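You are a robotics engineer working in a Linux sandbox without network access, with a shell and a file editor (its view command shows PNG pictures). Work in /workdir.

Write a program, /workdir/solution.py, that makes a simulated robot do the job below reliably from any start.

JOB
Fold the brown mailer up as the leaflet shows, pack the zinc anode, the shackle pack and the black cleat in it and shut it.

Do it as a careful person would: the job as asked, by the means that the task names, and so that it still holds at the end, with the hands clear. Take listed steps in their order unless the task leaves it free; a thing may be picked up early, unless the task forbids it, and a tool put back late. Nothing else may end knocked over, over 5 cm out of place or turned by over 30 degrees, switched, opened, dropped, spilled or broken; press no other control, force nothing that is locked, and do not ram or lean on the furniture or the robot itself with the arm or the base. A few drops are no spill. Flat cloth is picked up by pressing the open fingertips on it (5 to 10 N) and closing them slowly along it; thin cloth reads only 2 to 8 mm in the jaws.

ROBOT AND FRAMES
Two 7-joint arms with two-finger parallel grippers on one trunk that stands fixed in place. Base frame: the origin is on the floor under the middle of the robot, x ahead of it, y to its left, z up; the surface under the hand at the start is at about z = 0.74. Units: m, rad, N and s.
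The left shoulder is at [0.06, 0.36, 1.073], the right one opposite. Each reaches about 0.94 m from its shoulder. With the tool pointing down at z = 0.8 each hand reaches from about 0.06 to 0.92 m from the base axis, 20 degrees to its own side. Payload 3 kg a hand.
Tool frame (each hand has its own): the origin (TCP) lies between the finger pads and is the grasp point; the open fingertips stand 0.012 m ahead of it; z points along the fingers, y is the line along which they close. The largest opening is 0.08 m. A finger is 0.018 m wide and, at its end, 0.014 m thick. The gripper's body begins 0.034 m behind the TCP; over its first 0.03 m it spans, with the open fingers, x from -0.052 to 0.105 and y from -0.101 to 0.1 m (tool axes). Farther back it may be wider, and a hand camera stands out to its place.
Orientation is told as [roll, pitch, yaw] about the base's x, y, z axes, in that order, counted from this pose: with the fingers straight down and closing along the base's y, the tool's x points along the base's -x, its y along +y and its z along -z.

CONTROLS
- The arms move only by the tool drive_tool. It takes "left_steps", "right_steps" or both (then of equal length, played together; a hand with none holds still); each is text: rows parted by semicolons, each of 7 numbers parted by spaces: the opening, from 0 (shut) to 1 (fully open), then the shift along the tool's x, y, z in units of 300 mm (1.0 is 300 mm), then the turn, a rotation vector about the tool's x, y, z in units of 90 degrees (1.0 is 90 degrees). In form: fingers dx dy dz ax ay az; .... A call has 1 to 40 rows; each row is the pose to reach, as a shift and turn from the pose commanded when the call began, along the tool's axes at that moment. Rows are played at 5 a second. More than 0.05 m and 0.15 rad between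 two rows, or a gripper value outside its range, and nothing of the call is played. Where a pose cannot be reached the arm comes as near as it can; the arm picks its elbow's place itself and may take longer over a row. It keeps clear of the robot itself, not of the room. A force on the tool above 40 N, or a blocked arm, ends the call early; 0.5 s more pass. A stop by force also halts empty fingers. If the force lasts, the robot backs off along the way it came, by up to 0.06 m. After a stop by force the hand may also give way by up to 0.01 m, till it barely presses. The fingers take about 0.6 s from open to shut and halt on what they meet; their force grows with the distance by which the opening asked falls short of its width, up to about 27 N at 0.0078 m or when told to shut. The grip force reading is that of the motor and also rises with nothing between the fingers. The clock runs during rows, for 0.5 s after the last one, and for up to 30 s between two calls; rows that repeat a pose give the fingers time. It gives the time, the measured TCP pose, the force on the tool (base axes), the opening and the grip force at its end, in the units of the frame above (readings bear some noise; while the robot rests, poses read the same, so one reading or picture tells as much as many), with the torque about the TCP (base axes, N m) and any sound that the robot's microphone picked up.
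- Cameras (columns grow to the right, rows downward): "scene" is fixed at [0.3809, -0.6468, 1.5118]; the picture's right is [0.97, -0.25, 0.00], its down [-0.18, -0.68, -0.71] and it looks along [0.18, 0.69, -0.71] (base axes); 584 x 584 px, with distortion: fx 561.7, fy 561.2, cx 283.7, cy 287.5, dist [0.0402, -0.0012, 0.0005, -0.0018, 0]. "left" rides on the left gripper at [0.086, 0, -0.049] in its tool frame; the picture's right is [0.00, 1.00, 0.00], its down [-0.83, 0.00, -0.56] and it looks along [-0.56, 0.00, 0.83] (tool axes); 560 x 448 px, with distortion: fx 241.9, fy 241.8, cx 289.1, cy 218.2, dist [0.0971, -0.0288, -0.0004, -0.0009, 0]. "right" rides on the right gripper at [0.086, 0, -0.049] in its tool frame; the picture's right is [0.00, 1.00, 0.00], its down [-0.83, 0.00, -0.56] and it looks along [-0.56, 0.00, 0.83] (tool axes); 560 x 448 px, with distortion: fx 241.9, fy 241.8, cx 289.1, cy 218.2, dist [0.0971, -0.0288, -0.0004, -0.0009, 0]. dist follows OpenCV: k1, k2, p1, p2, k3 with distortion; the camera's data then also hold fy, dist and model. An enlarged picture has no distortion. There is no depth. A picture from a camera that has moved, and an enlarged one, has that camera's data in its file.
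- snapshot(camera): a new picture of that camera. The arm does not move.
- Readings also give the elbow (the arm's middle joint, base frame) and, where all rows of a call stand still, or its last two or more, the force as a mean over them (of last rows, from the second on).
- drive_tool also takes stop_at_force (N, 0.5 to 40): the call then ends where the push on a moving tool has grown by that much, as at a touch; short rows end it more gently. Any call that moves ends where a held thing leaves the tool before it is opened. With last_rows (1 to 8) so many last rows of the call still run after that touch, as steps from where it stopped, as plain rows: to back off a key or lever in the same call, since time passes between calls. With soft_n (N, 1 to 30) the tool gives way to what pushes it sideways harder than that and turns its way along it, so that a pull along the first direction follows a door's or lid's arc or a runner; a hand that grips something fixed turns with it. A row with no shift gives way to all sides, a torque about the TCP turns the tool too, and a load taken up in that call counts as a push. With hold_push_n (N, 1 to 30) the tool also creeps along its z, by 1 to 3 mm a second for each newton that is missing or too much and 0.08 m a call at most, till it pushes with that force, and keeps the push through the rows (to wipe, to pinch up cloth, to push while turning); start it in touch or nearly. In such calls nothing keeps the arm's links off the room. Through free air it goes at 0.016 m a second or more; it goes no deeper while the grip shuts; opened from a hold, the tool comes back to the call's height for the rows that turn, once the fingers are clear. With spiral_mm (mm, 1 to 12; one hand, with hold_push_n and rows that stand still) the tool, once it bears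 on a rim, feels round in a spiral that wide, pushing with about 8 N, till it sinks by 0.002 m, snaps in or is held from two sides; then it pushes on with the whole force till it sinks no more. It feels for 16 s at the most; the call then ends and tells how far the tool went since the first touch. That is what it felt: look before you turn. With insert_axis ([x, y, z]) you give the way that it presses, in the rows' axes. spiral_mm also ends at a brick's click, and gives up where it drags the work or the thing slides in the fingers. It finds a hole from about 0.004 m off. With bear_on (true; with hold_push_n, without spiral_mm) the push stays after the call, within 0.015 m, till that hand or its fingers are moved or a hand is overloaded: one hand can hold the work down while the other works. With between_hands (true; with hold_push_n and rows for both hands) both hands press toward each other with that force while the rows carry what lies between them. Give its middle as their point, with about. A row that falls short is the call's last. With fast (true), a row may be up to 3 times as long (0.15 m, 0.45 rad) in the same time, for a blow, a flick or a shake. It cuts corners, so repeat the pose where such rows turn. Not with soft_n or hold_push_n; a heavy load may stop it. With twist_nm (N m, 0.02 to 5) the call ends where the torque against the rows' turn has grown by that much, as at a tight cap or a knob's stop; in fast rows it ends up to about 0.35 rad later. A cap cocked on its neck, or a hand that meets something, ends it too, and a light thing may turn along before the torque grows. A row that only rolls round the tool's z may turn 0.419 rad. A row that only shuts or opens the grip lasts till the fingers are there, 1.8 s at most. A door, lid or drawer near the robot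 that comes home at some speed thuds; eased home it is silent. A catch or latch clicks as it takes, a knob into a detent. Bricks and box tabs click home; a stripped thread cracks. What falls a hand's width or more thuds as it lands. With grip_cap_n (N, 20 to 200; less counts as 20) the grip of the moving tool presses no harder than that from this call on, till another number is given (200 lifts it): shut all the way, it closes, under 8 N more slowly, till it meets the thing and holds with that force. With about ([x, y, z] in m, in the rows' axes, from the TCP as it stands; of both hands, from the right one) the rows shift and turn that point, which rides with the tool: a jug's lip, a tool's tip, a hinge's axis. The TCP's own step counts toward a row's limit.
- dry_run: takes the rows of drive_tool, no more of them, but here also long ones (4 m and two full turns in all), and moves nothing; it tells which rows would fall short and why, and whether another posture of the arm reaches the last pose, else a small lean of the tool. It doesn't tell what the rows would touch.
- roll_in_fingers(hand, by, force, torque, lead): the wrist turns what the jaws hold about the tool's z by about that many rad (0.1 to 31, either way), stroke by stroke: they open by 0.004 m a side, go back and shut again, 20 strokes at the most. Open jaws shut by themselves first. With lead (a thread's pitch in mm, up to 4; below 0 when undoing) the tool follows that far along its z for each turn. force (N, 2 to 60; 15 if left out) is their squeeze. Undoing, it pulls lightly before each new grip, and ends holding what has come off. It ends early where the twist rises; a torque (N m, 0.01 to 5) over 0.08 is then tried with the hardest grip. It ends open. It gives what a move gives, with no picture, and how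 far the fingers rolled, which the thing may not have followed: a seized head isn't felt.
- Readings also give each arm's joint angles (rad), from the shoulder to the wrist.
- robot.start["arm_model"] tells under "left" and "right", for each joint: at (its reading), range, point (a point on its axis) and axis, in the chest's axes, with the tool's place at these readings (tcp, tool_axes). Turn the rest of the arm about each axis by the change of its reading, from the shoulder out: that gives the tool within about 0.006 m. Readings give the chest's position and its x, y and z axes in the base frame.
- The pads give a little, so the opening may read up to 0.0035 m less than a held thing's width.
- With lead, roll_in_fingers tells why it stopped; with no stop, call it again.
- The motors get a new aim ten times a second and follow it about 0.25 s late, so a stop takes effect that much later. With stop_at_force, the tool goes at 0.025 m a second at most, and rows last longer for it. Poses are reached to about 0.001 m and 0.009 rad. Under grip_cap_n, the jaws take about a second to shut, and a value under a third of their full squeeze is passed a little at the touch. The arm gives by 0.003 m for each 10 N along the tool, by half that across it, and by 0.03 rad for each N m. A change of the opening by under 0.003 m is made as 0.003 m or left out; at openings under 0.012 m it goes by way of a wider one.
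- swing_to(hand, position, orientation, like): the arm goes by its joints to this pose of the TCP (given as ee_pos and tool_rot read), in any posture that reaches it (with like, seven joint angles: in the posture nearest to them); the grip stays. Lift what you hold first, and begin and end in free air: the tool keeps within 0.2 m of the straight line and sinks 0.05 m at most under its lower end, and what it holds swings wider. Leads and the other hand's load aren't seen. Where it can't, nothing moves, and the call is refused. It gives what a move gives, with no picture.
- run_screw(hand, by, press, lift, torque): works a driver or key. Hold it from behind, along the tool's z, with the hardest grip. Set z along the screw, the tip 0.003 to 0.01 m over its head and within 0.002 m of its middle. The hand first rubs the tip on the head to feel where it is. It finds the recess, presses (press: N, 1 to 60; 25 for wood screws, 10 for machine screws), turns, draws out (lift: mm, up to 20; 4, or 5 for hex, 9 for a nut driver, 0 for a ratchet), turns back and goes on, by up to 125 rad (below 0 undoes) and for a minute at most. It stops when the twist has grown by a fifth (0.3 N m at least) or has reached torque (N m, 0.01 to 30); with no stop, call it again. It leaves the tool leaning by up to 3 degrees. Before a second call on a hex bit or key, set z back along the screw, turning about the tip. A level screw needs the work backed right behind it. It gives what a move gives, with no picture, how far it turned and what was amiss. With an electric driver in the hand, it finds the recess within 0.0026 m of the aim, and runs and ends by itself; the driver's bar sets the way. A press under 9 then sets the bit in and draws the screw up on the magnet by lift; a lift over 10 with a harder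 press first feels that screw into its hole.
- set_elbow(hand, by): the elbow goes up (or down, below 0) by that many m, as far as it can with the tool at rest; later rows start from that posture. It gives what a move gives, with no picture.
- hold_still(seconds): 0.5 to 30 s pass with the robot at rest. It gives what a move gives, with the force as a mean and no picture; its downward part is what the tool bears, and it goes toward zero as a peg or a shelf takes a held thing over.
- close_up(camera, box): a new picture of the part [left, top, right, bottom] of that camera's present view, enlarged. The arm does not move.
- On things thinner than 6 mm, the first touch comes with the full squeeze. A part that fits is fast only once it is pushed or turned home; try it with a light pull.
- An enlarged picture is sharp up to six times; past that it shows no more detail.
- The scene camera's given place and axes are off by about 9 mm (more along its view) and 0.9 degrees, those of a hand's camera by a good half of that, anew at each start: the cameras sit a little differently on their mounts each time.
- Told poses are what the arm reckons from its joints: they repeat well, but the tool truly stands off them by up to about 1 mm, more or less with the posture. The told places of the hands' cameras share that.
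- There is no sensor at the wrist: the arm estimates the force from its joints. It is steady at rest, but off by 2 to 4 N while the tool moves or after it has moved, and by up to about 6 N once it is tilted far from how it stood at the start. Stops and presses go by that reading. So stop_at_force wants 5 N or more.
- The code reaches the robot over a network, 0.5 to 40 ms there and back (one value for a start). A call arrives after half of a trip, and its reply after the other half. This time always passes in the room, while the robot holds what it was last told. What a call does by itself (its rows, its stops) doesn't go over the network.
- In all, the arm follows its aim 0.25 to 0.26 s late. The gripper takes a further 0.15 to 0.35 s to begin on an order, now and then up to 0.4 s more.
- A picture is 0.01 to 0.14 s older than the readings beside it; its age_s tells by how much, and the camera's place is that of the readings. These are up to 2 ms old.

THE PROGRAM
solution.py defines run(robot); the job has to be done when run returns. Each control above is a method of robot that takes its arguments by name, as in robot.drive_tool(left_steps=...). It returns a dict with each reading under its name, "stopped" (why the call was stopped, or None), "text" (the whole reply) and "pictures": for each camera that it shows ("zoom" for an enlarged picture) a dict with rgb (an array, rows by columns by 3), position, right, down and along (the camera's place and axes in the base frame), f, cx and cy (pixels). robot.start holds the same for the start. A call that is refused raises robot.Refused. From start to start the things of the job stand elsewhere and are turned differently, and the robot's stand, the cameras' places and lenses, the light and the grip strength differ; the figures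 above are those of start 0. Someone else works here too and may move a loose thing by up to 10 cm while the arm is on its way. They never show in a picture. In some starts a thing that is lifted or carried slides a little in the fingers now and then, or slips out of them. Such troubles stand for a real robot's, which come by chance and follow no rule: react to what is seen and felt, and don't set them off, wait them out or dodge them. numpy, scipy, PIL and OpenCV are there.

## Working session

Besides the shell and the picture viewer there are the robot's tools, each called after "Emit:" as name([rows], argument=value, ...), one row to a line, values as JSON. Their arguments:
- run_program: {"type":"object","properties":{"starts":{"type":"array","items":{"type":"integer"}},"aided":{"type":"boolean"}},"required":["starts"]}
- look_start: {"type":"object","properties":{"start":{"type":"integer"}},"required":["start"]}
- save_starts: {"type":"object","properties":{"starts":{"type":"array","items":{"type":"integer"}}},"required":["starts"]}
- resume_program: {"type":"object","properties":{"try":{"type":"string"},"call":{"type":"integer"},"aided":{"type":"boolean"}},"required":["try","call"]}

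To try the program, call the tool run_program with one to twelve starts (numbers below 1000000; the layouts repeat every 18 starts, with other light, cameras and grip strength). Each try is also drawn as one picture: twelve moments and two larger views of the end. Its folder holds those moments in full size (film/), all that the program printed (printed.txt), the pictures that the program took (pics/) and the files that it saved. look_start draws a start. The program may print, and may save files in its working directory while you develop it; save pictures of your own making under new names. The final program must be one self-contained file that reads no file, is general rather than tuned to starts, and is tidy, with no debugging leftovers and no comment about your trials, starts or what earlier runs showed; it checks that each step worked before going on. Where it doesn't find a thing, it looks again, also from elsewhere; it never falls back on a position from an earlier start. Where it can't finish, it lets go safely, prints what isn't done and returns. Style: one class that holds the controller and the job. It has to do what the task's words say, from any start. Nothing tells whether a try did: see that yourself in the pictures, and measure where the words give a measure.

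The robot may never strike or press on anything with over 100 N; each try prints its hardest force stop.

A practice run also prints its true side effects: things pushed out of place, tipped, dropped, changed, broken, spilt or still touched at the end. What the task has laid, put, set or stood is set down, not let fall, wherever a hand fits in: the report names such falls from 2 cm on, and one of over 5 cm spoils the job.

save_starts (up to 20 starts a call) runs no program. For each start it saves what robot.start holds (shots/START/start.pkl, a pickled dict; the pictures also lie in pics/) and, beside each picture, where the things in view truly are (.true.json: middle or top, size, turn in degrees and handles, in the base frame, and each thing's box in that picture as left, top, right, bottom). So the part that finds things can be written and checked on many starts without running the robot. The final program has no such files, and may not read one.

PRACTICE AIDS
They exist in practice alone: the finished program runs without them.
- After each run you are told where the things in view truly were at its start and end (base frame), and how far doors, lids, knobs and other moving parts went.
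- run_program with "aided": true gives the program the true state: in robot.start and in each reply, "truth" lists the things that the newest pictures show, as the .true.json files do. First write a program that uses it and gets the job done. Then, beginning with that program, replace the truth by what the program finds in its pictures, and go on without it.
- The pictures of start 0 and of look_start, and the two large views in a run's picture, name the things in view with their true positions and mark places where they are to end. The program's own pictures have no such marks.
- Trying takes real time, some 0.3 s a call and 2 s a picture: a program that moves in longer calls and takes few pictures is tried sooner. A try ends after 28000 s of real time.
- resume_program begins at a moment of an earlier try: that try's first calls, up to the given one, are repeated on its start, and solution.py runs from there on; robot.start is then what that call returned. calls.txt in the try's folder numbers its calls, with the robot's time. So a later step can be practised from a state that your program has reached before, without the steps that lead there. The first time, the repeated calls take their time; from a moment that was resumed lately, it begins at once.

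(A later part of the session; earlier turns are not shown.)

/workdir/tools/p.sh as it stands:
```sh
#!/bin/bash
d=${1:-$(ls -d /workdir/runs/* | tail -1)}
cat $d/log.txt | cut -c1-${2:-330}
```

Emit:
run_program(starts=[18,19,20,21], aided=true)

```text
start 18: the program ran to its end; ended at 62 s after 22 calls; force stops 0; side effects: none; picture: runs/050_start18/film.png
truly, at the start (base frame, m): brown mailer middle [0.576, 0.077, 0.741], turned -167.0 degrees; zinc anode middle [0.785, 0.22, 0.748], turned -169.0 degrees; brown mailer inside top [0.577, 0.073, 0.743], turned -167.0 degrees; shackle pack middle [0.643, -0.305, 0.748], turned 30.0 degrees; black cleat middle [0.457, 0.272, 0.748], turned -100.0 degrees; wing nut middle [0.565, 0.43, 0.751], turned -90.0 degrees; wing nut middle [0.625, 0.43, 0.751], turned -75.0 degrees; red pouring cup middle [0.705, 0.398, 0.77], turned -90.0 degrees; green fin core middle [0.474, 0.459, 0.749], turned -90.0 degrees; brown mailer front wall middle [0.556, 0.16, 0.741], turned to 0.0 degrees (shut 90.0, open 0.0); white vent tube middle [0.705, 0.452, 0.775], turned -90.0 degrees; brown mailer left front ear middle [0.667, 0.185, 0.741], turned to -0.0 degrees (shut 90.0, open 0.0); brown mailer tuck flap middle [0.634, -0.166, 0.741], turned to -0.0 degrees (shut 90.0, open 0.0); brass bush middle [0.56, 0.525, 0.749], turned -90.0 degrees; brown mailer lid middle [0.615, -0.088, 0.741], turned to -0.0 degrees (shut 90.0, open 0.0); brown mailer right front ear middle [0.446, 0.132, 0.741], turned to -0.0 degrees (shut 90.0, open 0.0)
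truly, at the end (base frame, m): brown mailer middle [0.576, 0.077, 0.741], turned -167.0 degrees; zinc anode middle [0.785, 0.22, 0.748], turned -169.0 degrees; shackle pack middle [0.643, -0.305, 0.748], turned 30.0 degrees; black cleat middle [0.457, 0.272, 0.748], turned -100.0 degrees; brown mailer left inner wall middle [0.765, 0.122, 0.741], turned to 0.0 degrees (shut 90.0, open 0.0); brown mailer left front ear middle [0.667, 0.185, 0.741], turned to -0.0 degrees (shut 90.0, open 0.0); brown mailer left wall top middle [0.732, 0.114, 0.741], turned to 0.0 degrees (shut 90.0, open 0.0); red pouring cup middle [0.705, 0.398, 0.77], turned -90.0 degrees; brown mailer left outer wall middle [0.698, 0.106, 0.741], turned to -0.0 degrees (shut 90.0, open 0.0); white vent tube middle [0.705, 0.452, 0.775], turned -90.0 degrees; brown mailer left back ear middle [0.706, 0.021, 0.741], turned to 0.0 degrees (shut 90.0, open 0.0); drilled block middle [0.705, 0.47, 0.749], turned -90.0 degrees; mailer leaflet middle [0.961, 0.001, 0.873], turned -91.0 degrees; wing nut middle [0.625, 0.43, 0.751], turned -75.0 degrees; brown mailer front wall middle [0.556, 0.16, 0.741], turned to 0.0 degrees (shut 90.0, open 0.0); steel dowel middle [0.705, 0.5, 0.764], turned -90.0 degrees
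truly, parts that move: brown mailer front wall turns from 90 (shut) to 0 (open) degrees: 0 at the start, 0 to 0 on the way, 0 at the end; brown mailer left front ear turns from 90 (shut) to 0 (open) degrees: -0 at the start, -0 to -0 on the way, -0 at the end; brown mailer tuck flap turns from 90 (shut) to 0 (open) degrees: -0 at the start, -0 to -0 on the way, -0 at the end; brown mailer lid turns from 90 (shut) to 0 (open) degrees: -0 at the start, -0 to -0 on the way, -0 at the end; brown mailer right front ear turns from 90 (shut) to 0 (open) degrees: -0 at the start, -0 to -0 on the way, -0 at the end; brown mailer right lid wing turns from 90 (shut) to 0 (open) degrees: 0 at the start, 0 to 0 on the way, 0 at the end; brown mailer right back ear turns from 90 (shut) to 0 (open) degrees: 0 at the start, 0 to 0 on the way, 0 at the end; brown mailer back wall turns from 90 (shut) to 0 (open) degrees: -0 at the start, -0 to -0 on the way, -0 at the end

start 19: the program ran to its end; ended at 82 s after 32 calls; force stops 0; side effects: none; picture: runs/050_start19/film.png
truly, at the start (base frame, m): brown mailer middle [0.666, -0.016, 0.741], turned 145.0 degrees; zinc anode middle [0.575, 0.281, 0.748], turned -118.0 degrees; brown mailer inside top [0.664, -0.019, 0.743], turned 145.0 degrees; shackle pack middle [0.653, -0.292, 0.748], turned -103.0 degrees; black cleat middle [0.752, 0.227, 0.748], turned -107.0 degrees; brown mailer left lid wing middle [0.654, -0.215, 0.741], turned to 0.0 degrees (shut 90.0, open 0.0); brown mailer right inner wall middle [0.508, 0.096, 0.741], turned to 0.0 degrees (shut 90.0, open 0.0); brown mailer right wall top middle [0.536, 0.077, 0.741], turned to 0.0 degrees (shut 90.0, open 0.0); brown mailer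 right front ear middle [0.622, 0.118, 0.741], turned to -0.0 degrees (shut 90.0, open 0.0); brown mailer tuck flap middle [0.522, -0.22, 0.741], turned to -0.0 degrees (shut 90.0, open 0.0); brown mailer lid middle [0.568, -0.154, 0.741], turned to -0.0 degrees (shut 90.0, open 0.0); brown mailer right outer wall middle [0.564, 0.056, 0.741], turned to -0.0 degrees (shut 90.0, open 0.0); brown mailer left back ear middle [0.71, -0.15, 0.741], turned to 0.0 degrees (shut 90.0, open 0.0); brown mailer back wall middle [0.616, -0.086, 0.741], turned to -0.0 degrees (shut 90.0, open 0.0); brown mailer right back ear middle [0.525, -0.019, 0.741], turned to 0.0 degrees (shut 90.0, open 0.0); brown mailer right lid wing middle [0.482, -0.093, 0.741], turned to 0.0 degrees (shut 90.0, open 0.0)
truly, at the end (base frame, m): brown mailer middle [0.666, -0.016, 0.741], turned 145.0 degrees; zinc anode middle [0.575, 0.281, 0.748], turned -118.0 degrees; brown mailer inside top [0.664, -0.019, 0.743], turned 145.0 degrees; shackle pack middle [0.653, -0.292, 0.748], turned -103.0 degrees; black cleat middle [0.752, 0.227, 0.748], turned -107.0 degrees; brown mailer tuck flap middle [0.522, -0.22, 0.741], turned to -0.0 degrees (shut 90.0, open 0.0); green fin core middle [0.524, 0.459, 0.749], turned -90.0 degrees; wing nut middle [0.615, 0.43, 0.751], turned -90.0 degrees; brown mailer lid middle [0.568, -0.154, 0.741], turned to -0.0 degrees (shut 90.0, open 0.0); brown mailer right lid wing middle [0.482, -0.093, 0.741], turned to 0.0 degrees (shut 90.0, open 0.0); brown mailer left lid wing middle [0.654, -0.215, 0.741], turned to 0.0 degrees (shut 90.0, open 0.0); brown mailer right inner wall middle [0.508, 0.096, 0.741], turned to 0.0 degrees (shut 90.0, open 0.0); wing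 nut middle [0.675, 0.43, 0.751], turned -75.0 degrees; brass bush middle [0.61, 0.525, 0.749], turned -90.0 degrees; brown mailer right wall top middle [0.536, 0.077, 0.741], turned to 0.0 degrees (shut 90.0, open 0.0); glass cloth middle [0.575, -0.586, 0.757], its own corners [[0.65, -0.536, 0.743], [0.616, -0.656, 0.741], [0.642, -0.696, 0.758], [0.441, -0.526, 0.742]], 33% lying open
truly, parts that move: brown mailer left lid wing turns from 90 (shut) to 0 (open) degrees: 0 at the start, 0 to 0 on the way, 0 at the end; brown mailer right inner wall turns from 90 (shut) to 0 (open) degrees: 0 at the start, 0 to 0 on the way, 0 at the end; brown mailer right wall top turns from 90 (shut) to 0 (open) degrees: 0 at the start, 0 to 0 on the way, 0 at the end; brown mailer right front ear turns from 90 (shut) to 0 (open) degrees: -0 at the start, -0 to -0 on the way, -0 at the end; brown mailer tuck flap turns from 90 (shut) to 0 (open) degrees: -0 at the start, -0 to -0 on the way, -0 at the end; brown mailer lid turns from 90 (shut) to 0 (open) degrees: -0 at the start, -0 to -0 on the way, -0 at the end; brown mailer right outer wall turns from 90 (shut) to 0 (open) degrees: -0 at the start, -0 to -0 on the way, -0 at the end; brown mailer left back ear turns from 90 (shut) to 0 (open) degrees: 0 at the start, 0 to 0 on the way, 0 at the end

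start 20: the program ran to its end; ended at 299 s after 124 calls; force stops 0; side effects: none; picture: runs/050_start20/film.png
truly, at the start (base frame, m): brown mailer middle [0.521, 0.029, 0.741], turned -100.0 degrees; zinc anode middle [0.655, 0.373, 0.748], turned -168.0 degrees; brown mailer inside top [0.525, 0.028, 0.743], turned -100.0 degrees; shackle pack middle [0.542, -0.297, 0.748], turned 14.0 degrees; black cleat middle [0.456, 0.307, 0.748], turned 122.0 degrees; brown mailer left inner wall middle [0.555, 0.22, 0.741], turned to 0.0 degrees (shut 90.0, open 0.0); wing nut middle [0.565, 0.53, 0.751], turned -90.0 degrees; brown mailer right lid wing middle [0.67, -0.104, 0.741], turned to 0.0 degrees (shut 90.0, open 0.0); wing nut middle [0.625, 0.53, 0.751], turned -75.0 degrees; red pouring cup middle [0.705, 0.498, 0.77], turned -90.0 degrees; brown mailer left wall top middle [0.549, 0.186, 0.741], turned to 0.0 degrees (shut 90.0, open 0.0); brown mailer right back ear middle [0.584, -0.098, 0.741], turned to 0.0 degrees (shut 90.0, open 0.0); green fin core middle [0.474, 0.559, 0.749], turned -90.0 degrees; white vent tube middle [0.705, 0.552, 0.775], turned -90.0 degrees; brown mailer left outer wall middle [0.543, 0.152, 0.741], turned to -0.0 degrees (shut 90.0, open 0.0); brown mailer left front ear middle [0.458, 0.155, 0.741], turned to -0.0 degrees (shut 90.0, open 0.0)
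truly, at the end (base frame, m): brown mailer middle [0.521, 0.029, 0.741], turned -100.0 degrees; zinc anode middle [0.655, 0.373, 0.748], turned -168.0 degrees; brown mailer inside top [0.525, 0.028, 0.743], turned -100.0 degrees; shackle pack middle [0.542, -0.297, 0.748], turned 14.0 degrees; black cleat middle [0.456, 0.307, 0.748], turned 122.0 degrees; glass cloth middle [0.525, -0.486, 0.757], its own corners [[0.6, -0.436, 0.743], [0.566, -0.556, 0.741], [0.592, -0.596, 0.758], [0.391, -0.426, 0.742]], 33% lying open; brown mailer left inner wall middle [0.555, 0.22, 0.741], turned to 0.0 degrees (shut 90.0, open 0.0); brown mailer right inner wall middle [0.488, -0.162, 0.741], turned to 0.0 degrees (shut 90.0, open 0.0); brown mailer left front ear middle [0.458, 0.155, 0.741], turned to -0.0 degrees (shut 90.0, open 0.0); brown mailer left wall top middle [0.549, 0.186, 0.741], turned to 0.0 degrees (shut 90.0, open 0.0); brown mailer left outer wall middle [0.543, 0.152, 0.741], turned to -0.0 degrees (shut 90.0, open 0.0); brown mailer right wall top middle [0.493, -0.129, 0.741], turned to 0.0 degrees (shut 90.0, open 0.0); wing nut middle [0.565, 0.53, 0.751], turned -90.0 degrees; green fin core middle [0.474, 0.559, 0.749], turned -90.0 degrees; brown mailer right outer wall middle [0.5, -0.094, 0.741], turned to -0.0 degrees (shut 90.0, open 0.0); brown mailer right front ear middle [0.419, -0.069, 0.741], turned to -0.0 degrees (shut 90.0, open 0.0)
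truly, parts that move: brown mailer left inner wall turns from 90 (shut) to 0 (open) degrees: 0 at the start, 0 to 0 on the way, 0 at the end; brown mailer right lid wing turns from 90 (shut) to 0 (open) degrees: 0 at the start, 0 to 0 on the way, 0 at the end; brown mailer left wall top turns from 90 (shut) to 0 (open) degrees: 0 at the start, 0 to 0 on the way, 0 at the end; brown mailer right back ear turns from 90 (shut) to 0 (open) degrees: 0 at the start, 0 to 0 on the way, 0 at the end; brown mailer left outer wall turns from 90 (shut) to 0 (open) degrees: -0 at the start, -0 to -0 on the way, -0 at the end; brown mailer left front ear turns from 90 (shut) to 0 (open) degrees: -0 at the start, -0 to -0 on the way, -0 at the end; brown mailer right inner wall turns from 90 (shut) to 0 (open) degrees: 0 at the start, 0 to 0 on the way, 0 at the end; brown mailer right wall top turns from 90 (shut) to 0 (open) degrees: 0 at the start, 0 to 0 on the way, 0 at the end

start 21: the program ran to its end; ended at 84 s after 32 calls; force stops 0; side effects: none; picture: runs/050_start21/film.png
truly, at the start (base frame, m): brown mailer middle [0.503, -0.053, 0.741], turned -16.0 degrees; zinc anode middle [0.36, 0.155, 0.748], turned -118.0 degrees; brown mailer inside top [0.504, -0.049, 0.743], turned -16.0 degrees; shackle pack middle [0.372, -0.266, 0.748], turned -45.0 degrees; black cleat middle [0.446, 0.288, 0.748], turned 16.0 degrees; brown mailer tuck flap middle [0.573, 0.187, 0.741], turned to -0.0 degrees (shut 90.0, open 0.0); red pouring cup middle [0.605, 0.398, 0.77], turned -90.0 degrees; brown mailer right front ear middle [0.588, -0.166, 0.741], turned to -0.0 degrees (shut 90.0, open 0.0); brown mailer lid middle [0.55, 0.11, 0.741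], turned to -0.0 degrees (shut 90.0, open 0.0); brown mailer right lid wing middle [0.651, 0.08, 0.741], turned to 0.0 degrees (shut 90.0, open 0.0); white vent tube middle [0.605, 0.452, 0.775], turned -90.0 degrees; brown mailer right outer wall middle [0.623, -0.088, 0.741], turned to -0.0 degrees (shut 90.0, open 0.0); brown mailer right wall top middle [0.656, -0.098, 0.741], turned to 0.0 degrees (shut 90.0, open 0.0); brown mailer front wall middle [0.479, -0.135, 0.741], turned to 0.0 degrees (shut 90.0, open 0.0); brown mailer right inner wall middle [0.689, -0.108, 0.741], turned to 0.0 degrees (shut 90.0, open 0.0); brown mailer left lid wing middle [0.45, 0.14, 0.741], turned to 0.0 degrees (shut 90.0, open 0.0)
truly, at the end (base frame, m): brown mailer middle [0.503, -0.053, 0.741], turned -16.0 degrees; zinc anode middle [0.36, 0.155, 0.748], turned -118.0 degrees; brown mailer inside top [0.504, -0.049, 0.743], turned -16.0 degrees; shackle pack middle [0.372, -0.266, 0.748], turned -45.0 degrees; black cleat middle [0.446, 0.288, 0.748], turned 16.0 degrees; wing nut middle [0.465, 0.43, 0.751], turned -90.0 degrees; wing nut middle [0.525, 0.43, 0.751], turned -75.0 degrees; red pouring cup middle [0.605, 0.398, 0.77], turned -90.0 degrees; green fin core middle [0.374, 0.459, 0.749], turned -90.0 degrees; white vent tube middle [0.605, 0.452, 0.775], turned -90.0 degrees; brass bush middle [0.46, 0.525, 0.749], turned -90.0 degrees; brown mailer left lid wing middle [0.45, 0.14, 0.741], turned to 0.0 degrees (shut 90.0, open 0.0); brown mailer tuck flap middle [0.573, 0.187, 0.741], turned to -0.0 degrees (shut 90.0, open 0.0); brass bush middle [0.515, 0.525, 0.749], turned -90.0 degrees; brown mailer front wall middle [0.479, -0.135, 0.741], turned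 to 0.0 degrees (shut 90.0, open 0.0); drilled block middle [0.605, 0.47, 0.749], turned -90.0 degrees
truly, parts that move: brown mailer tuck flap turns from 90 (shut) to 0 (open) degrees: -0 at the start, -0 to -0 on the way, -0 at the end; brown mailer right front ear turns from 90 (shut) to 0 (open) degrees: -0 at the start, -0 to -0 on the way, -0 at the end; brown mailer lid turns from 90 (shut) to 0 (open) degrees: -0 at the start, -0 to -0 on the way, -0 at the end; brown mailer right lid wing turns from 90 (shut) to 0 (open) degrees: 0 at the start, 0 to 0 on the way, 0 at the end; brown mailer right outer wall turns from 90 (shut) to 0 (open) degrees: -0 at the start, -0 to -0 on the way, -0 at the end; brown mailer right wall top turns from 90 (shut) to 0 (open) degrees: 0 at the start, 0 to 0 on the way, 0 at the end; brown mailer front wall turns from 90 (shut) to 0 (open) degrees: 0 at the start, 0 to 0 on the way, 0 at the end; brown mailer right inner wall turns from 90 (shut) to 0 (open) degrees: 0 at the start, 0 to 0 on the way, 0 at the end
```

```bash
cd /workdir; for d in $(ls -d runs/* | tail -4); do echo $d; bash tools/p.sh $d 260; done
```

```text
runs/050_start18
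#17 survey 0.83 edge 0.3780 mat [-0.408  0.326] mounts [-5.836 -9.154  4.053  4.278 -3.56  -9.34 ] [-1.879 10.549  0.253 -1.43   4.617  4.245] t31  | d(-0.7 -1.9 0) -0.4 t0 at [0.576 0.075] -166.6 | l(2 0 -0) r(-0 0 0)
#17 spot zinc anode 0.93 [ 0.784  0.215 10.   ] t31 true [0.785, 0.22, 0.748] 11.0 | d(-0.7 -1.9 0) -0.4 t0 | l(2 0 -0) r(-0 0 0)
#17 spot shackle pack 0.86 [ 0.643 -0.302 30.   ] t31 true [0.643, -0.305, 0.748] 30.0 | d(-0.7 -1.9 0) -0.4 t0 | l(2 0 -0) r(-0 0 0)
#17 spot black cleat 0.94 [  0.538  -0.497 150.   ] t31 true [0.457, 0.272, 0.748] 80.0 | d(-0.7 -1.9 0) -0.4 t0 | l(2 0 -0) r(-0 0 0)
#19 !!  ['left hand out of reach, approached as far as the arm can: row 9 (row 9: the arm is stretched; short by 0.02 m and 0.017 rad)'] 
FAILED a pose is out of reach
#22 end t62  | d(-0.7 -1.9 0) -0.4 t0 | l(0 0 -1) r(-0 1 0) [0.1 1.1 0.  0.5 0.  1.8 0.3] [-0.2 -0.5  0.3  2.6  0.2  1.  -3.2]
STATE {'edge': np.float64(0.3780000000000001), 'lane': np.float64(-0.02), 'mat': [np.float64(-0.4079999999999998), np.float64(0.32599999999999973)], 'mount': {-1: [-0.00584, -0.00915, 0.00405, 0.00428, -0.00356, -0.00934], 1: [-0.00188, 0.01055, 0.00025, -0.00
runs/050_start19
#17 survey 0.79 edge 0.4280 mat [-0.406  0.328] mounts [  2.924  -0.751   4.716  -2.023  -0.085 -11.215] [-1.168 -1.64   5.208 -1.527  3.889  2.385] t30  | d(0.2 0.1 0) 0.5 t0 at [ 0.666 -0.016] 144.5 | l(1 -2 0) r(0 0 -2)
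#17 spot zinc anode 0.87 [ 0.577  0.28  60.   ] t30 true [0.575, 0.281, 0.748] 62.0 | d(0.2 0.1 0) 0.5 t0 | l(1 -2 0) r(0 0 -2)
#17 spot shackle pack 0.77 [ 0.654 -0.289 80.   ] t30 true [0.653, -0.292, 0.748] 77.0 | d(0.2 0.1 0) 0.5 t0 | l(1 -2 0) r(0 0 -2)
#17 spot black cleat 0.95 [  0.588  -0.498 150.   ] t30 true [0.752, 0.227, 0.748] 73.0 | d(0.2 0.1 0) 0.5 t0 | l(1 -2 0) r(0 0 -2)
#20 found zinc anode 0.91 [ 0.576  0.28  62.454] t56 true [0.575, 0.281, 0.748] 62.0 | d(0.2 0.1 0) 0.5 t0 | l(0 1 1) r(-1 -1 -0)
[   0.58     0.287    0.758 -117.546    0.       0.       0.875] 0.0005271756337224542
#24 found shackle pack 0.72 [ 0.655 -0.291 76.981] t64 true [0.653, -0.292, 0.748] 77.0 | d(0.2 0.1 0) 0.5 t0 | l(0 0 1) r(-1 0 0)
[ 0.653 -0.299  0.758 76.981  0.     0.     0.95 ] -0.029595355488707148
#28 found black cleat 0.71 [  0.613  -0.52  137.319] t73 true [0.752, 0.227, 0.748] 73.0 | d(0.2 0.1 0) 0.5 t0 | l(1 0 0) r(0 -0 -1)
[  0.61   -0.513   0.758 -70.681   0.      0.      0.725] 0.11022911609236807
#31 located 0.89 t79  | d(0.5 -0.2 0) 0.5 t0 at [ 0.666 -0.016] 144.5 | l(-0 -0 1) r(-1 0 0)
STATE {'edge': np.float64(0.42800000000000016), 'lane': np.float64(-0.02), 'mat': [np.float64(-0.4059999999999998), np.float64(0.32799999999999974)], 'mount': {-1: [0.00292, -0.00075, 0.00472, -0.00202, -8e-05, -0.01122], 1: [-0.00117, -0.00164, 0.00521, -0.00
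runs/050_start20
#17 survey 0.82 edge 0.3790 mat [-0.31  0.43] mounts [-4.069  0.087 -4.464  3.591 -2.688 -7.667] [  3.263 -12.475   3.579   1.851   0.14   -0.844] t31  | d(0.9 -1.5 0) 0.1 t0 at [0.523 0.03 ] -100.1 | l(1 3 2) r(1 -1 1)
#17 spot zinc anode 0.91 [ 0.655  0.37  10.   ] t31 true [0.655, 0.373, 0.748] 12.0 | d(0.9 -1.5 0) 0.1 t0 | l(1 3 2) r(1 -1 1)
#17 spot shackle pack 0.79 [ 0.542 -0.295 10.   ] t31 true [0.542, -0.297, 0.748] 14.0 | d(0.9 -1.5 0) 0.1 t0 | l(1 3 2) r(1 -1 1)
#17 spot black cleat 0.92 [  0.542  -0.404 150.   ] t31 true [0.456, 0.307, 0.748] 122.0 | d(0.9 -1.5 0) 0.1 t0 | l(1 3 2) r(1 -1 1)
#20 found zinc anode 0.89 [ 0.659  0.375 11.524] t62 true [0.655, 0.373, 0.748] 12.0 | d(0.9 -1.5 0) 0.1 t0 | l(-2 1 -1) r(0 -0 1)
[ 0.651  0.373  0.758 11.524  0.     0.     0.875] 0.04075828518473035
#41 spot shackle pack 0.80 [ 0.542 -0.295 10.   ] t102 true [0.542, -0.297, 0.748] 14.0 | d(0.9 -1.5 0) 0.1 t0 | l(0 2 -0) r(-0 -1 -0)
#61 spot shackle pack 0.81 [ 0.542 -0.293 10.   ] t149 true [0.542, -0.297, 0.748] 14.0 | d(0.9 -1.5 0) 0.1 t0 | l(1 1 0) r(1 -1 -0)
#81 spot shackle pack 0.79 [ 0.542 -0.293 10.   ] t198 true [0.542, -0.297, 0.748] 14.0 | d(0.9 -1.5 0) 0.1 t0 | l(-0 4 -0) r(-1 0 2)
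#101 spot shackle pack 0.79 [ 0.542 -0.295 10.   ] t246 true [0.542, -0.297, 0.748] 14.0 | d(0.9 -1.5 0) 0.1 t0 | l(-0 2 -0) r(-1 -0 1)
#121 spot shackle pack 0.79 [ 0.542 -0.293 10.   ] t292 true [0.542, -0.297, 0.748] 14.0 | d(0.9 -1.5 0) 0.1 t0 | l(0 1 -1) r(-1 -0 1)
FAILED the shackle pack was not found
#124 end t292  | d(0.9 -1.5 0) 0.1 t0 | l(0 1 -1) r(-1 -0 1) [-0.1 -0.5  0.1  2.6  0.1  1.  -3.1] [-0.2 -0.5  0.3  2.6  0.1  1.  -3.2]
STATE {'edge': np.float64(0.3790000000000001), 'lane': np.float64(0.05), 'mat': [np.float64(-0.3099999999999997), np.float64(0.4299999999999998)], 'mount': {-1: [-0.00407, 9e-05, -0.00446, 0.00359, -0.00269, -0.00767], 1: [0.00326, -0.01247, 0.00358, 0.00185, 
runs/050_start21
#17 survey 0.86 edge 0.2790 mat [-0.406  0.328] mounts [-10.762  -2.036 -12.134  -0.373   0.573  -6.207] [-7.958 -8.571 -2.881 -1.195  1.433 -3.298] t30  | d(-0.5 -0.7 0) 0.5 t0 at [ 0.504 -0.052] -16.5 | l(1 0 0) r(-0 -1 1)
#17 spot zinc anode 0.91 [ 0.364  0.155 60.   ] t30 true [0.36, 0.155, 0.748] 62.0 | d(-0.5 -0.7 0) 0.5 t0 | l(1 0 0) r(-0 -1 1)
#17 spot shackle pack 0.89 [  0.373  -0.262 130.   ] t30 true [0.372, -0.266, 0.748] 135.0 | d(-0.5 -0.7 0) 0.5 t0 | l(1 0 0) r(-0 -1 1)
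#17 spot black cleat 0.89 [ 0.45   0.271 10.   ] t30 true [0.446, 0.288, 0.748] 16.0 | d(-0.5 -0.7 0) 0.5 t0 | l(1 0 0) r(-0 -1 1)
#20 found zinc anode 0.94 [ 0.36   0.156 62.728] t56 true [0.36, 0.155, 0.748] 62.0 | d(-0.5 -0.7 0) 0.5 t0 | l(1 -1 -0) r(0 -0 0)
[   0.364    0.164    0.758 -117.272    0.       0.       0.875] -0.12335313734212319
#24 found shackle pack 0.91 [  0.374  -0.266 134.407] t67 true [0.372, -0.266, 0.748] 135.0 | d(-0.5 -0.7 0) 0.5 t0 | l(0 -1 0) r(1 -0 2)
[  0.368  -0.26    0.758 -45.593   0.      0.      0.95 ] -0.0550225604639846
#28 found black cleat 0.73 [ 0.451  0.282 21.531] t75 true [0.446, 0.288, 0.748] 16.0 | d(-0.5 -0.7 0) 0.5 t0 | l(0 1 -0) r(-2 -2 1)
[ 0.443  0.28   0.758 21.531  0.     0.     0.725] -0.014020588208536966
#31 located 0.74 t81  | d(0.2 -1.0 0) 0.4 t0 at [ 0.503 -0.052] -16.4 | l(-0 -1 0) r(-2 -0 0)
STATE {'edge': np.float64(0.279), 'lane': np.float64(-0.02), 'mat': [np.float64(-0.4059999999999998), np.float64(0.32799999999999974)], 'mount': {-1: [-0.01076, -0.00204, -0.01213, -0.00037, 0.00057, -0.00621], 1: [-0.00796, -0.00857, -0.00288, -0.00119, 0.001
```

```bash
cd /workdir; ls; wc -l src/*; cat src/a_motion.py
```

```text
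old
pics
runs
shots
solution.py
src
start0
tools
view
  276 src/a_motion.py
  148 src/a_vision.py
  300 src/b_fold.py
  216 src/c_pack.py
   71 src/c_run.py
   48 src/dev.py
 1059 total
import itertools
import re
from collections import namedtuple

import cv2
import numpy as np
from scipy.optimize import least_squares
from scipy.spatial.transform import Rotation

LEFT, RIGHT = -1, 1
NAME = {LEFT: "left", RIGHT: "right"}
DOWN = np.diag([-1.0, 1.0, -1.0])
TIP = 0.012
CARD = 0.0028
STAND = 0.17
WORK = 0.54
FINGER = np.array([(x * (0.0075 if z == TIP else 0.009), y, z) for z in np.r_[TIP, np.arange(0.010, -0.034, -0.002)] for x in (-1, 1)
                   for y in (0, np.interp(z, [-0.021, -0.005, 0.010, TIP], [0.025, 0.0135, 0.0135, 0.012]))])
OUTLINE = np.array([(s * u, v) for s in (-1, 1) for u, v in ((0.09, -0.1165), (0.14, -0.1), (0.2255, -0.049), (0.2255, 0.049), (0.135, 0.197), (0.07, 0.275))])

HAND = np.array([(0, -0.103), (0, 0.103), (0.112, 0), (-0.052, 0)])

# Each item's length and width, its width in the jaws, and its place (u) in the mailer.
Item = namedtuple("Item", "length width held u")
ITEMS = {"zinc anode": Item(0.072, 0.034, 0.033, -0.009), "shackle pack": Item(0.075, 0.04, 0.039, 0.034),
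         "black cleat": Item(0.08, 0.022, 0.013, -0.043)}


def border(*lines, sides=(-1, 1), spacing=0.008):
    """Points and outward normals [u, v, nu, nv] along anticlockwise lines, and along their mirror images."""
    rows = []
    for line in map(np.array, lines):
        for start, leg in zip(line, np.diff(line, axis=0)):
            length = np.hypot(*leg)
            count = max(1, round(length / spacing))
            rows += [(*(start + leg * (i + 0.5) / count), leg[1] / length, -leg[0] / length) for i in range(count)]
    return np.concatenate([np.array(rows) * [side, 1, side, 1] for side in sides])


# What a thing looks like from above: its outline, the outline's height, the weights of log red, green and blue that
# make it stand out, the contrast to expect, how far inside and outside to sample it, and its dark spots.
Shape = namedtuple("Shape", "edges height tint contrast inside outside spots", defaults=[()])
FLAP = [[(0.165, -0.0517), (0.22, -0.0492)], [(0.2235, -0.012), (0.2235, 0.012)], [(0.226, -0.036), (0.226, -0.021)],
        [(0.226, 0.021), (0.226, 0.036)], [(0.22, 0.0492), (0.165, 0.0517)]]
WALLS_AND_LID = [[(0.016, -0.1169), (0.088, -0.1169)], [(0.115, -0.1127), (0.1398, -0.0985), (0.1398, -0.065)], [(0.1398, 0.065), (0.1398, 0.097)],
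                 [(0.116, 0.135), (0.1356, 0.162), (0.1356, 0.1955), (0.09, 0.2115)], [(0.078, 0.23), (0.078, 0.254)], [(0.056, 0.277), (0, 0.277)]]
BLANK = Shape(border(*FLAP, *WALLS_AND_LID), 0.002, (1, 0, -1), 0.4, 0.009, 0.009)
FLAPS = BLANK._replace(edges=border(*FLAP, spacing=0.004))
RIGHT_FLAP = BLANK._replace(edges=border(*FLAP, sides=[RIGHT], spacing=0.003))
RIM = BLANK._replace(edges=border([(0.016, -0.0554), (0.085, -0.0554)], [(0.095, -0.048), (0.095, 0.035)], spacing=0.004), height=0.065)
OVAL = [(0.035 * np.sin(turn), -0.016 * np.cos(turn)) for turn in np.linspace(0, np.pi, 11)]
SHAPES = {"zinc anode": Shape(border(OVAL), 0.015, (0.15, 0, 0.85), 0.3, 0.0045, 0.011, [(-0.014, 0), (0.014, 0)]),
          "shackle pack": Shape(border([(0, -0.02), (0.0375, -0.02), (0.0375, 0.02), (0, 0.02)]), 0.016, (-0.5, 1.3, -0.5), 0.25, 0.003, 0.011),
          "black cleat": Shape(border([(0.004, -0.0065), (0.04, -0.0065)], [(0.04, -0.005), (0.04, 0.005)], [(0.04, 0.0065), (0.004, 0.0065)],
                                      spacing=0.004), 0.017, (0, 0, -1), 0.45, 0.0045, 0.012)}


class Failure(Exception):
    """A step did not work."""


class Bump(Failure):
    """A move was stopped or fell short."""


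def spin(degrees):
    return Rotation.from_euler("z", degrees, degrees=True).as_matrix()


def attitude(pose):
    """The tool's axes for a pose [x, y, z, yaw, pitch, roll, opening], in m and degrees."""
    return Rotation.from_euler("ZYX", pose[3:6], degrees=True).as_matrix() @ DOWN


def swung(pose, point, axis, degrees):
    """The pose after a turn about an axis through a point."""
    turn = Rotation.from_rotvec(np.multiply(axis, degrees), degrees=True).as_matrix()
    angles = Rotation.from_matrix(turn @ attitude(pose) @ DOWN).as_euler("ZYX", degrees=True)
    return np.r_[point + turn @ (pose[:3] - point), pose[3] + wrap(angles[0] - pose[3]), angles[1:], pose[6]]


def wrap(degrees):
    return (degrees + 180.0) % 360.0 - 180.0


class MailerJob:
    def __init__(self, robot):
        self.robot = robot
        self.reading = robot.start
        self.pose = {}
        for side in NAME:
            self.pose[side] = np.array([0, 0, 0, 0, 0, 0, min(1.0, self.gap(side) / 0.08)])
            self.sync(side)
        self.table = 0.74
        self.edge = None
        self.centre = None
        self.yaw = None
        self.mount = {side: np.zeros(6) for side in NAME}
        self.mat = None
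        self.lane = None
        self.places = {}
        self.standing = False
        self.clicks = 0
        self.ang = {}

    # Motion

    def read(self, side, key):
        return np.array(self.reading[f"{NAME[side]}_{key}"], float)

    def gap(self, side):
        return float(self.read(side, "finger_gap"))

    def sync(self, side):
        """Take the measured pose as the commanded one."""
        pose = self.pose[side]
        angles = np.degrees(self.read(side, "tool_rot"))[::-1]
        angles[0] = pose[3] + wrap(angles[0] - pose[3])
        self.pose[side] = np.r_[self.read(side, "ee_pos"), angles, pose[6]]

    def call(self, control, **arguments):
        reply = getattr(self.robot, control)(**arguments)
        self.reading = {**self.reading, **reply}
        self.clicks += sum(line.count("click") for line in reply["text"].splitlines() if line.startswith("heard"))
        return reply

    def wait(self, seconds):
        self.call("hold_still", seconds=seconds)

    def rows(self, side, poses):
        start, axes = self.pose[side], attitude(self.pose[side])
        return ";".join(" ".join(f"{value:.6f}" for value in (
            pose[6], *(axes.T @ (pose[:3] - start[:3]) / 0.3),
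            *(Rotation.from_matrix(axes.T @ attitude(pose)).as_rotvec() / (np.pi / 2)))) for pose in poses)

    def move(self, paths, step=0.045, **options):
        """Play a list of poses for each hand in paths; step is the longest row, in m."""
        paths = {side: np.atleast_2d(path) for side, path in paths.items()}
        rows = {side: [self.pose[side]] for side in paths}
        for k in range(max(map(len, paths.values()))):
            legs = {side: path[min(k, len(path) - 1)] - rows[side][-1] for side, path in paths.items()}
            count = int(max(max(np.linalg.norm(leg[:3]) / step, np.abs(leg[3:6]).sum() / 8) for leg in legs.values()) + 0.999) or 1
            for side, leg in legs.items():
                first = rows[side][-1]
                rows[side] += [first + leg * (i + 1) / count for i in range(count)]
        total = len(next(iter(rows.values()))) - 1
        size = int(np.ceil(total / np.ceil(total / 20 if self.turns_far(rows) else total / 40)))
        done = 0
        while done < total:
            part = {side: np.clip(rows[side][done + 1:done + 1 + size], [-9] * 3 + [-999] * 3 + [0], [9] * 3 + [999] * 3 + [1]) for side in rows}
            self.call("drive_tool", **{f"{NAME[side]}_steps": self.rows(side, part[side]) for side in part}, **options)
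            reason = self.reading["stopped"] or ""
            played = int(re.search(r"row (\d+)", reason).group(1)) if "left the tool" in reason else min(size, total - done)
            done += played
            for side in part:
                self.pose[side] = part[side][played - 1]
            if reason or "out of reach" in self.reading["text"]:
                for side in NAME:
                    self.sync(side)
                if "as much as was asked" in reason:
                    return True
                if "left the tool" not in reason:
                    raise Bump(reason or "a pose is out of reach")
                return self.move({side: rows[side][done:] for side in rows}, step, **options)
        return False

    @staticmethod
    def turns_far(rows):
        return any(np.ptp(np.array(path)[:, 3:6], axis=0).sum() > 160 for path in rows.values())

    def go(self, side, *poses, step=0.045, **options):
        return self.move({side: poses}, step, **options)

    def shifted(self, side, shift=(0, 0, 0), opening=None):
        pose = self.pose[side].copy()
        pose[:3] += shift
        if opening is not None:
            pose[6] = opening
        return pose

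    @staticmethod
    def backed(pose, distance):
        return pose - np.r_[attitude(pose)[:, 2] * distance, 0, 0, 0, 0]

    def grip(self, side, opening):
        self.go(side, self.shifted(side, opening=opening))

    def pinch(self, side, panel):
        self.grip(side, 0)
        if not 0.0008 < self.gap(side) < 0.006:
            raise Failure(f"the {panel} was missed")

    @staticmethod
    def aim(point, yaw, pitch=0.0, roll=0.0, opening=0.0, tool=(0, 0, TIP)):
        """The pose that puts the tool's point `tool` on `point`."""
        pose = np.r_[point, yaw, pitch, roll, opening]
        pose[:3] -= attitude(pose) @ tool
        return pose

    def reaches(self, side, pose, limit):
        """Whether an upright hand gets to this pose and stays short of x = limit."""
        bearing = np.degrees(np.arctan2(pose[1] + side * 0.36, pose[0] - 0.06))
        farthest = (HAND @ attitude(pose)[0, :2]).max() + pose[0]
        return (np.hypot(pose[0] - 0.06, pose[1] + side * 0.36) < 0.785 and farthest < limit
                and -105 < side * (pose[3] - bearing) < 190)

    def rest(self, side):
        return np.array([0.44, -side * 0.33, self.table + 0.3, side * 60, 0, 0, 0])

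    def retire(self, *sides, lift=0.08):
        """Rise by lift and go aside."""
        paths = {}
        for side in sides:
            up = self.shifted(side, (0, 0, lift))
            home = self.rest(side)
            home[3] = side * np.clip(side * up[3], 0, 180)
            paths[side] = [up, self.aside(side, up), home]
        self.move(paths)

    def aside(self, side, pose):
        """The pose on the way between `pose` and the hand's resting place."""
        way = pose + [0, -side * 0.1, 0.07, 0, 0, 0, 0]
        way[0] = max(way[0], 0.42)
        way[4:6] *= 0.3
        return way

    def reset(self, side, yaw):
        """At the resting place, turn the hand toward this yaw and bring the elbow back up."""
        pose = self.rest(side)
        pose[3], pose[6] = side * np.clip(side * yaw, -100, 195), self.pose[side][6]
        self.call("swing_to", hand=NAME[side], position=pose[:3].tolist(), orientation=[0, 0, np.radians(wrap(pose[3]))],
                  like=[0.08, -0.48, 0, 2.64, 0, 0.98, 0.08 - np.radians(side * pose[3])])
        self.pose[side] = pose

    def approach(self, poses, lift=0.08):
        """Come from the resting places to `lift` above these poses."""
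        paths = {}
        for side, pose in poses.items():
            self.reset(side, pose[3])
            above = pose + [0, 0, lift, 0, 0, 0, 0]
            paths[side] = [self.aside(side, above), above]
        self.move(paths)

    def press(self, side, pose, depth=0.005):
        """Hold the card down with the fingertips, which `pose` puts just on it."""
        for attempt in range(4):
            try:
                self.go(side, pose + [0, 0, 0.003, 0, 0, 0, 0], step=0.015)
                self.go(side, pose - [0, 0, 0.001, 0, 0, 0, 0], pose - [0, 0, depth, 0, 0, 0, 0], step=0.0015)
                return
            except Bump:
                self.go(side, self.shifted(side, (0, 0, 0.01)))
                self.sync(side)
        raise Failure("the card could not be held down")

    # The mailer's frame: u to its right, v from its front wall to its lid, w up from the bench

    def point(self, u, v, w):
        return np.r_[self.centre, self.table] + spin(self.yaw) @ [u, v, w]

    def at(self, side, u, v, w, yaw, pitch=0.0, roll=0.0, opening=0.0, tool=(0, 0, TIP)):
        """A pose at the mailer, whose front faces the robot; given for the right hand, mirrored for the left."""
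        return self.aim(self.point(side * u, v, w), side * yaw + wrap(self.yaw + 90), pitch, side * roll, opening,
                        np.array(tool) * [1, side, 1])

    def direction(self, side, u, v, w):
        return spin(self.yaw) @ [side * u, v, w]

    @staticmethod
    def against(pose, point, normal, upward, gap=0.0, fingers=(-1, 1)):
        """Shift a pose along a panel's normal till the fingers touch the panel, whose edge runs through point."""
        corners = np.concatenate([(FINGER + [0, pose[6] * 0.04, 0]) * [1, sign, 1] for sign in fingers])
        corners = corners @ attitude(pose).T + pose[:3] - point
        height = corners @ upward
        depth = (corners @ normal)[height <= max(0.0, height.min())].min()
        return pose + np.r_[normal * (CARD / 2 + gap - depth), 0, 0, 0, 0]
```

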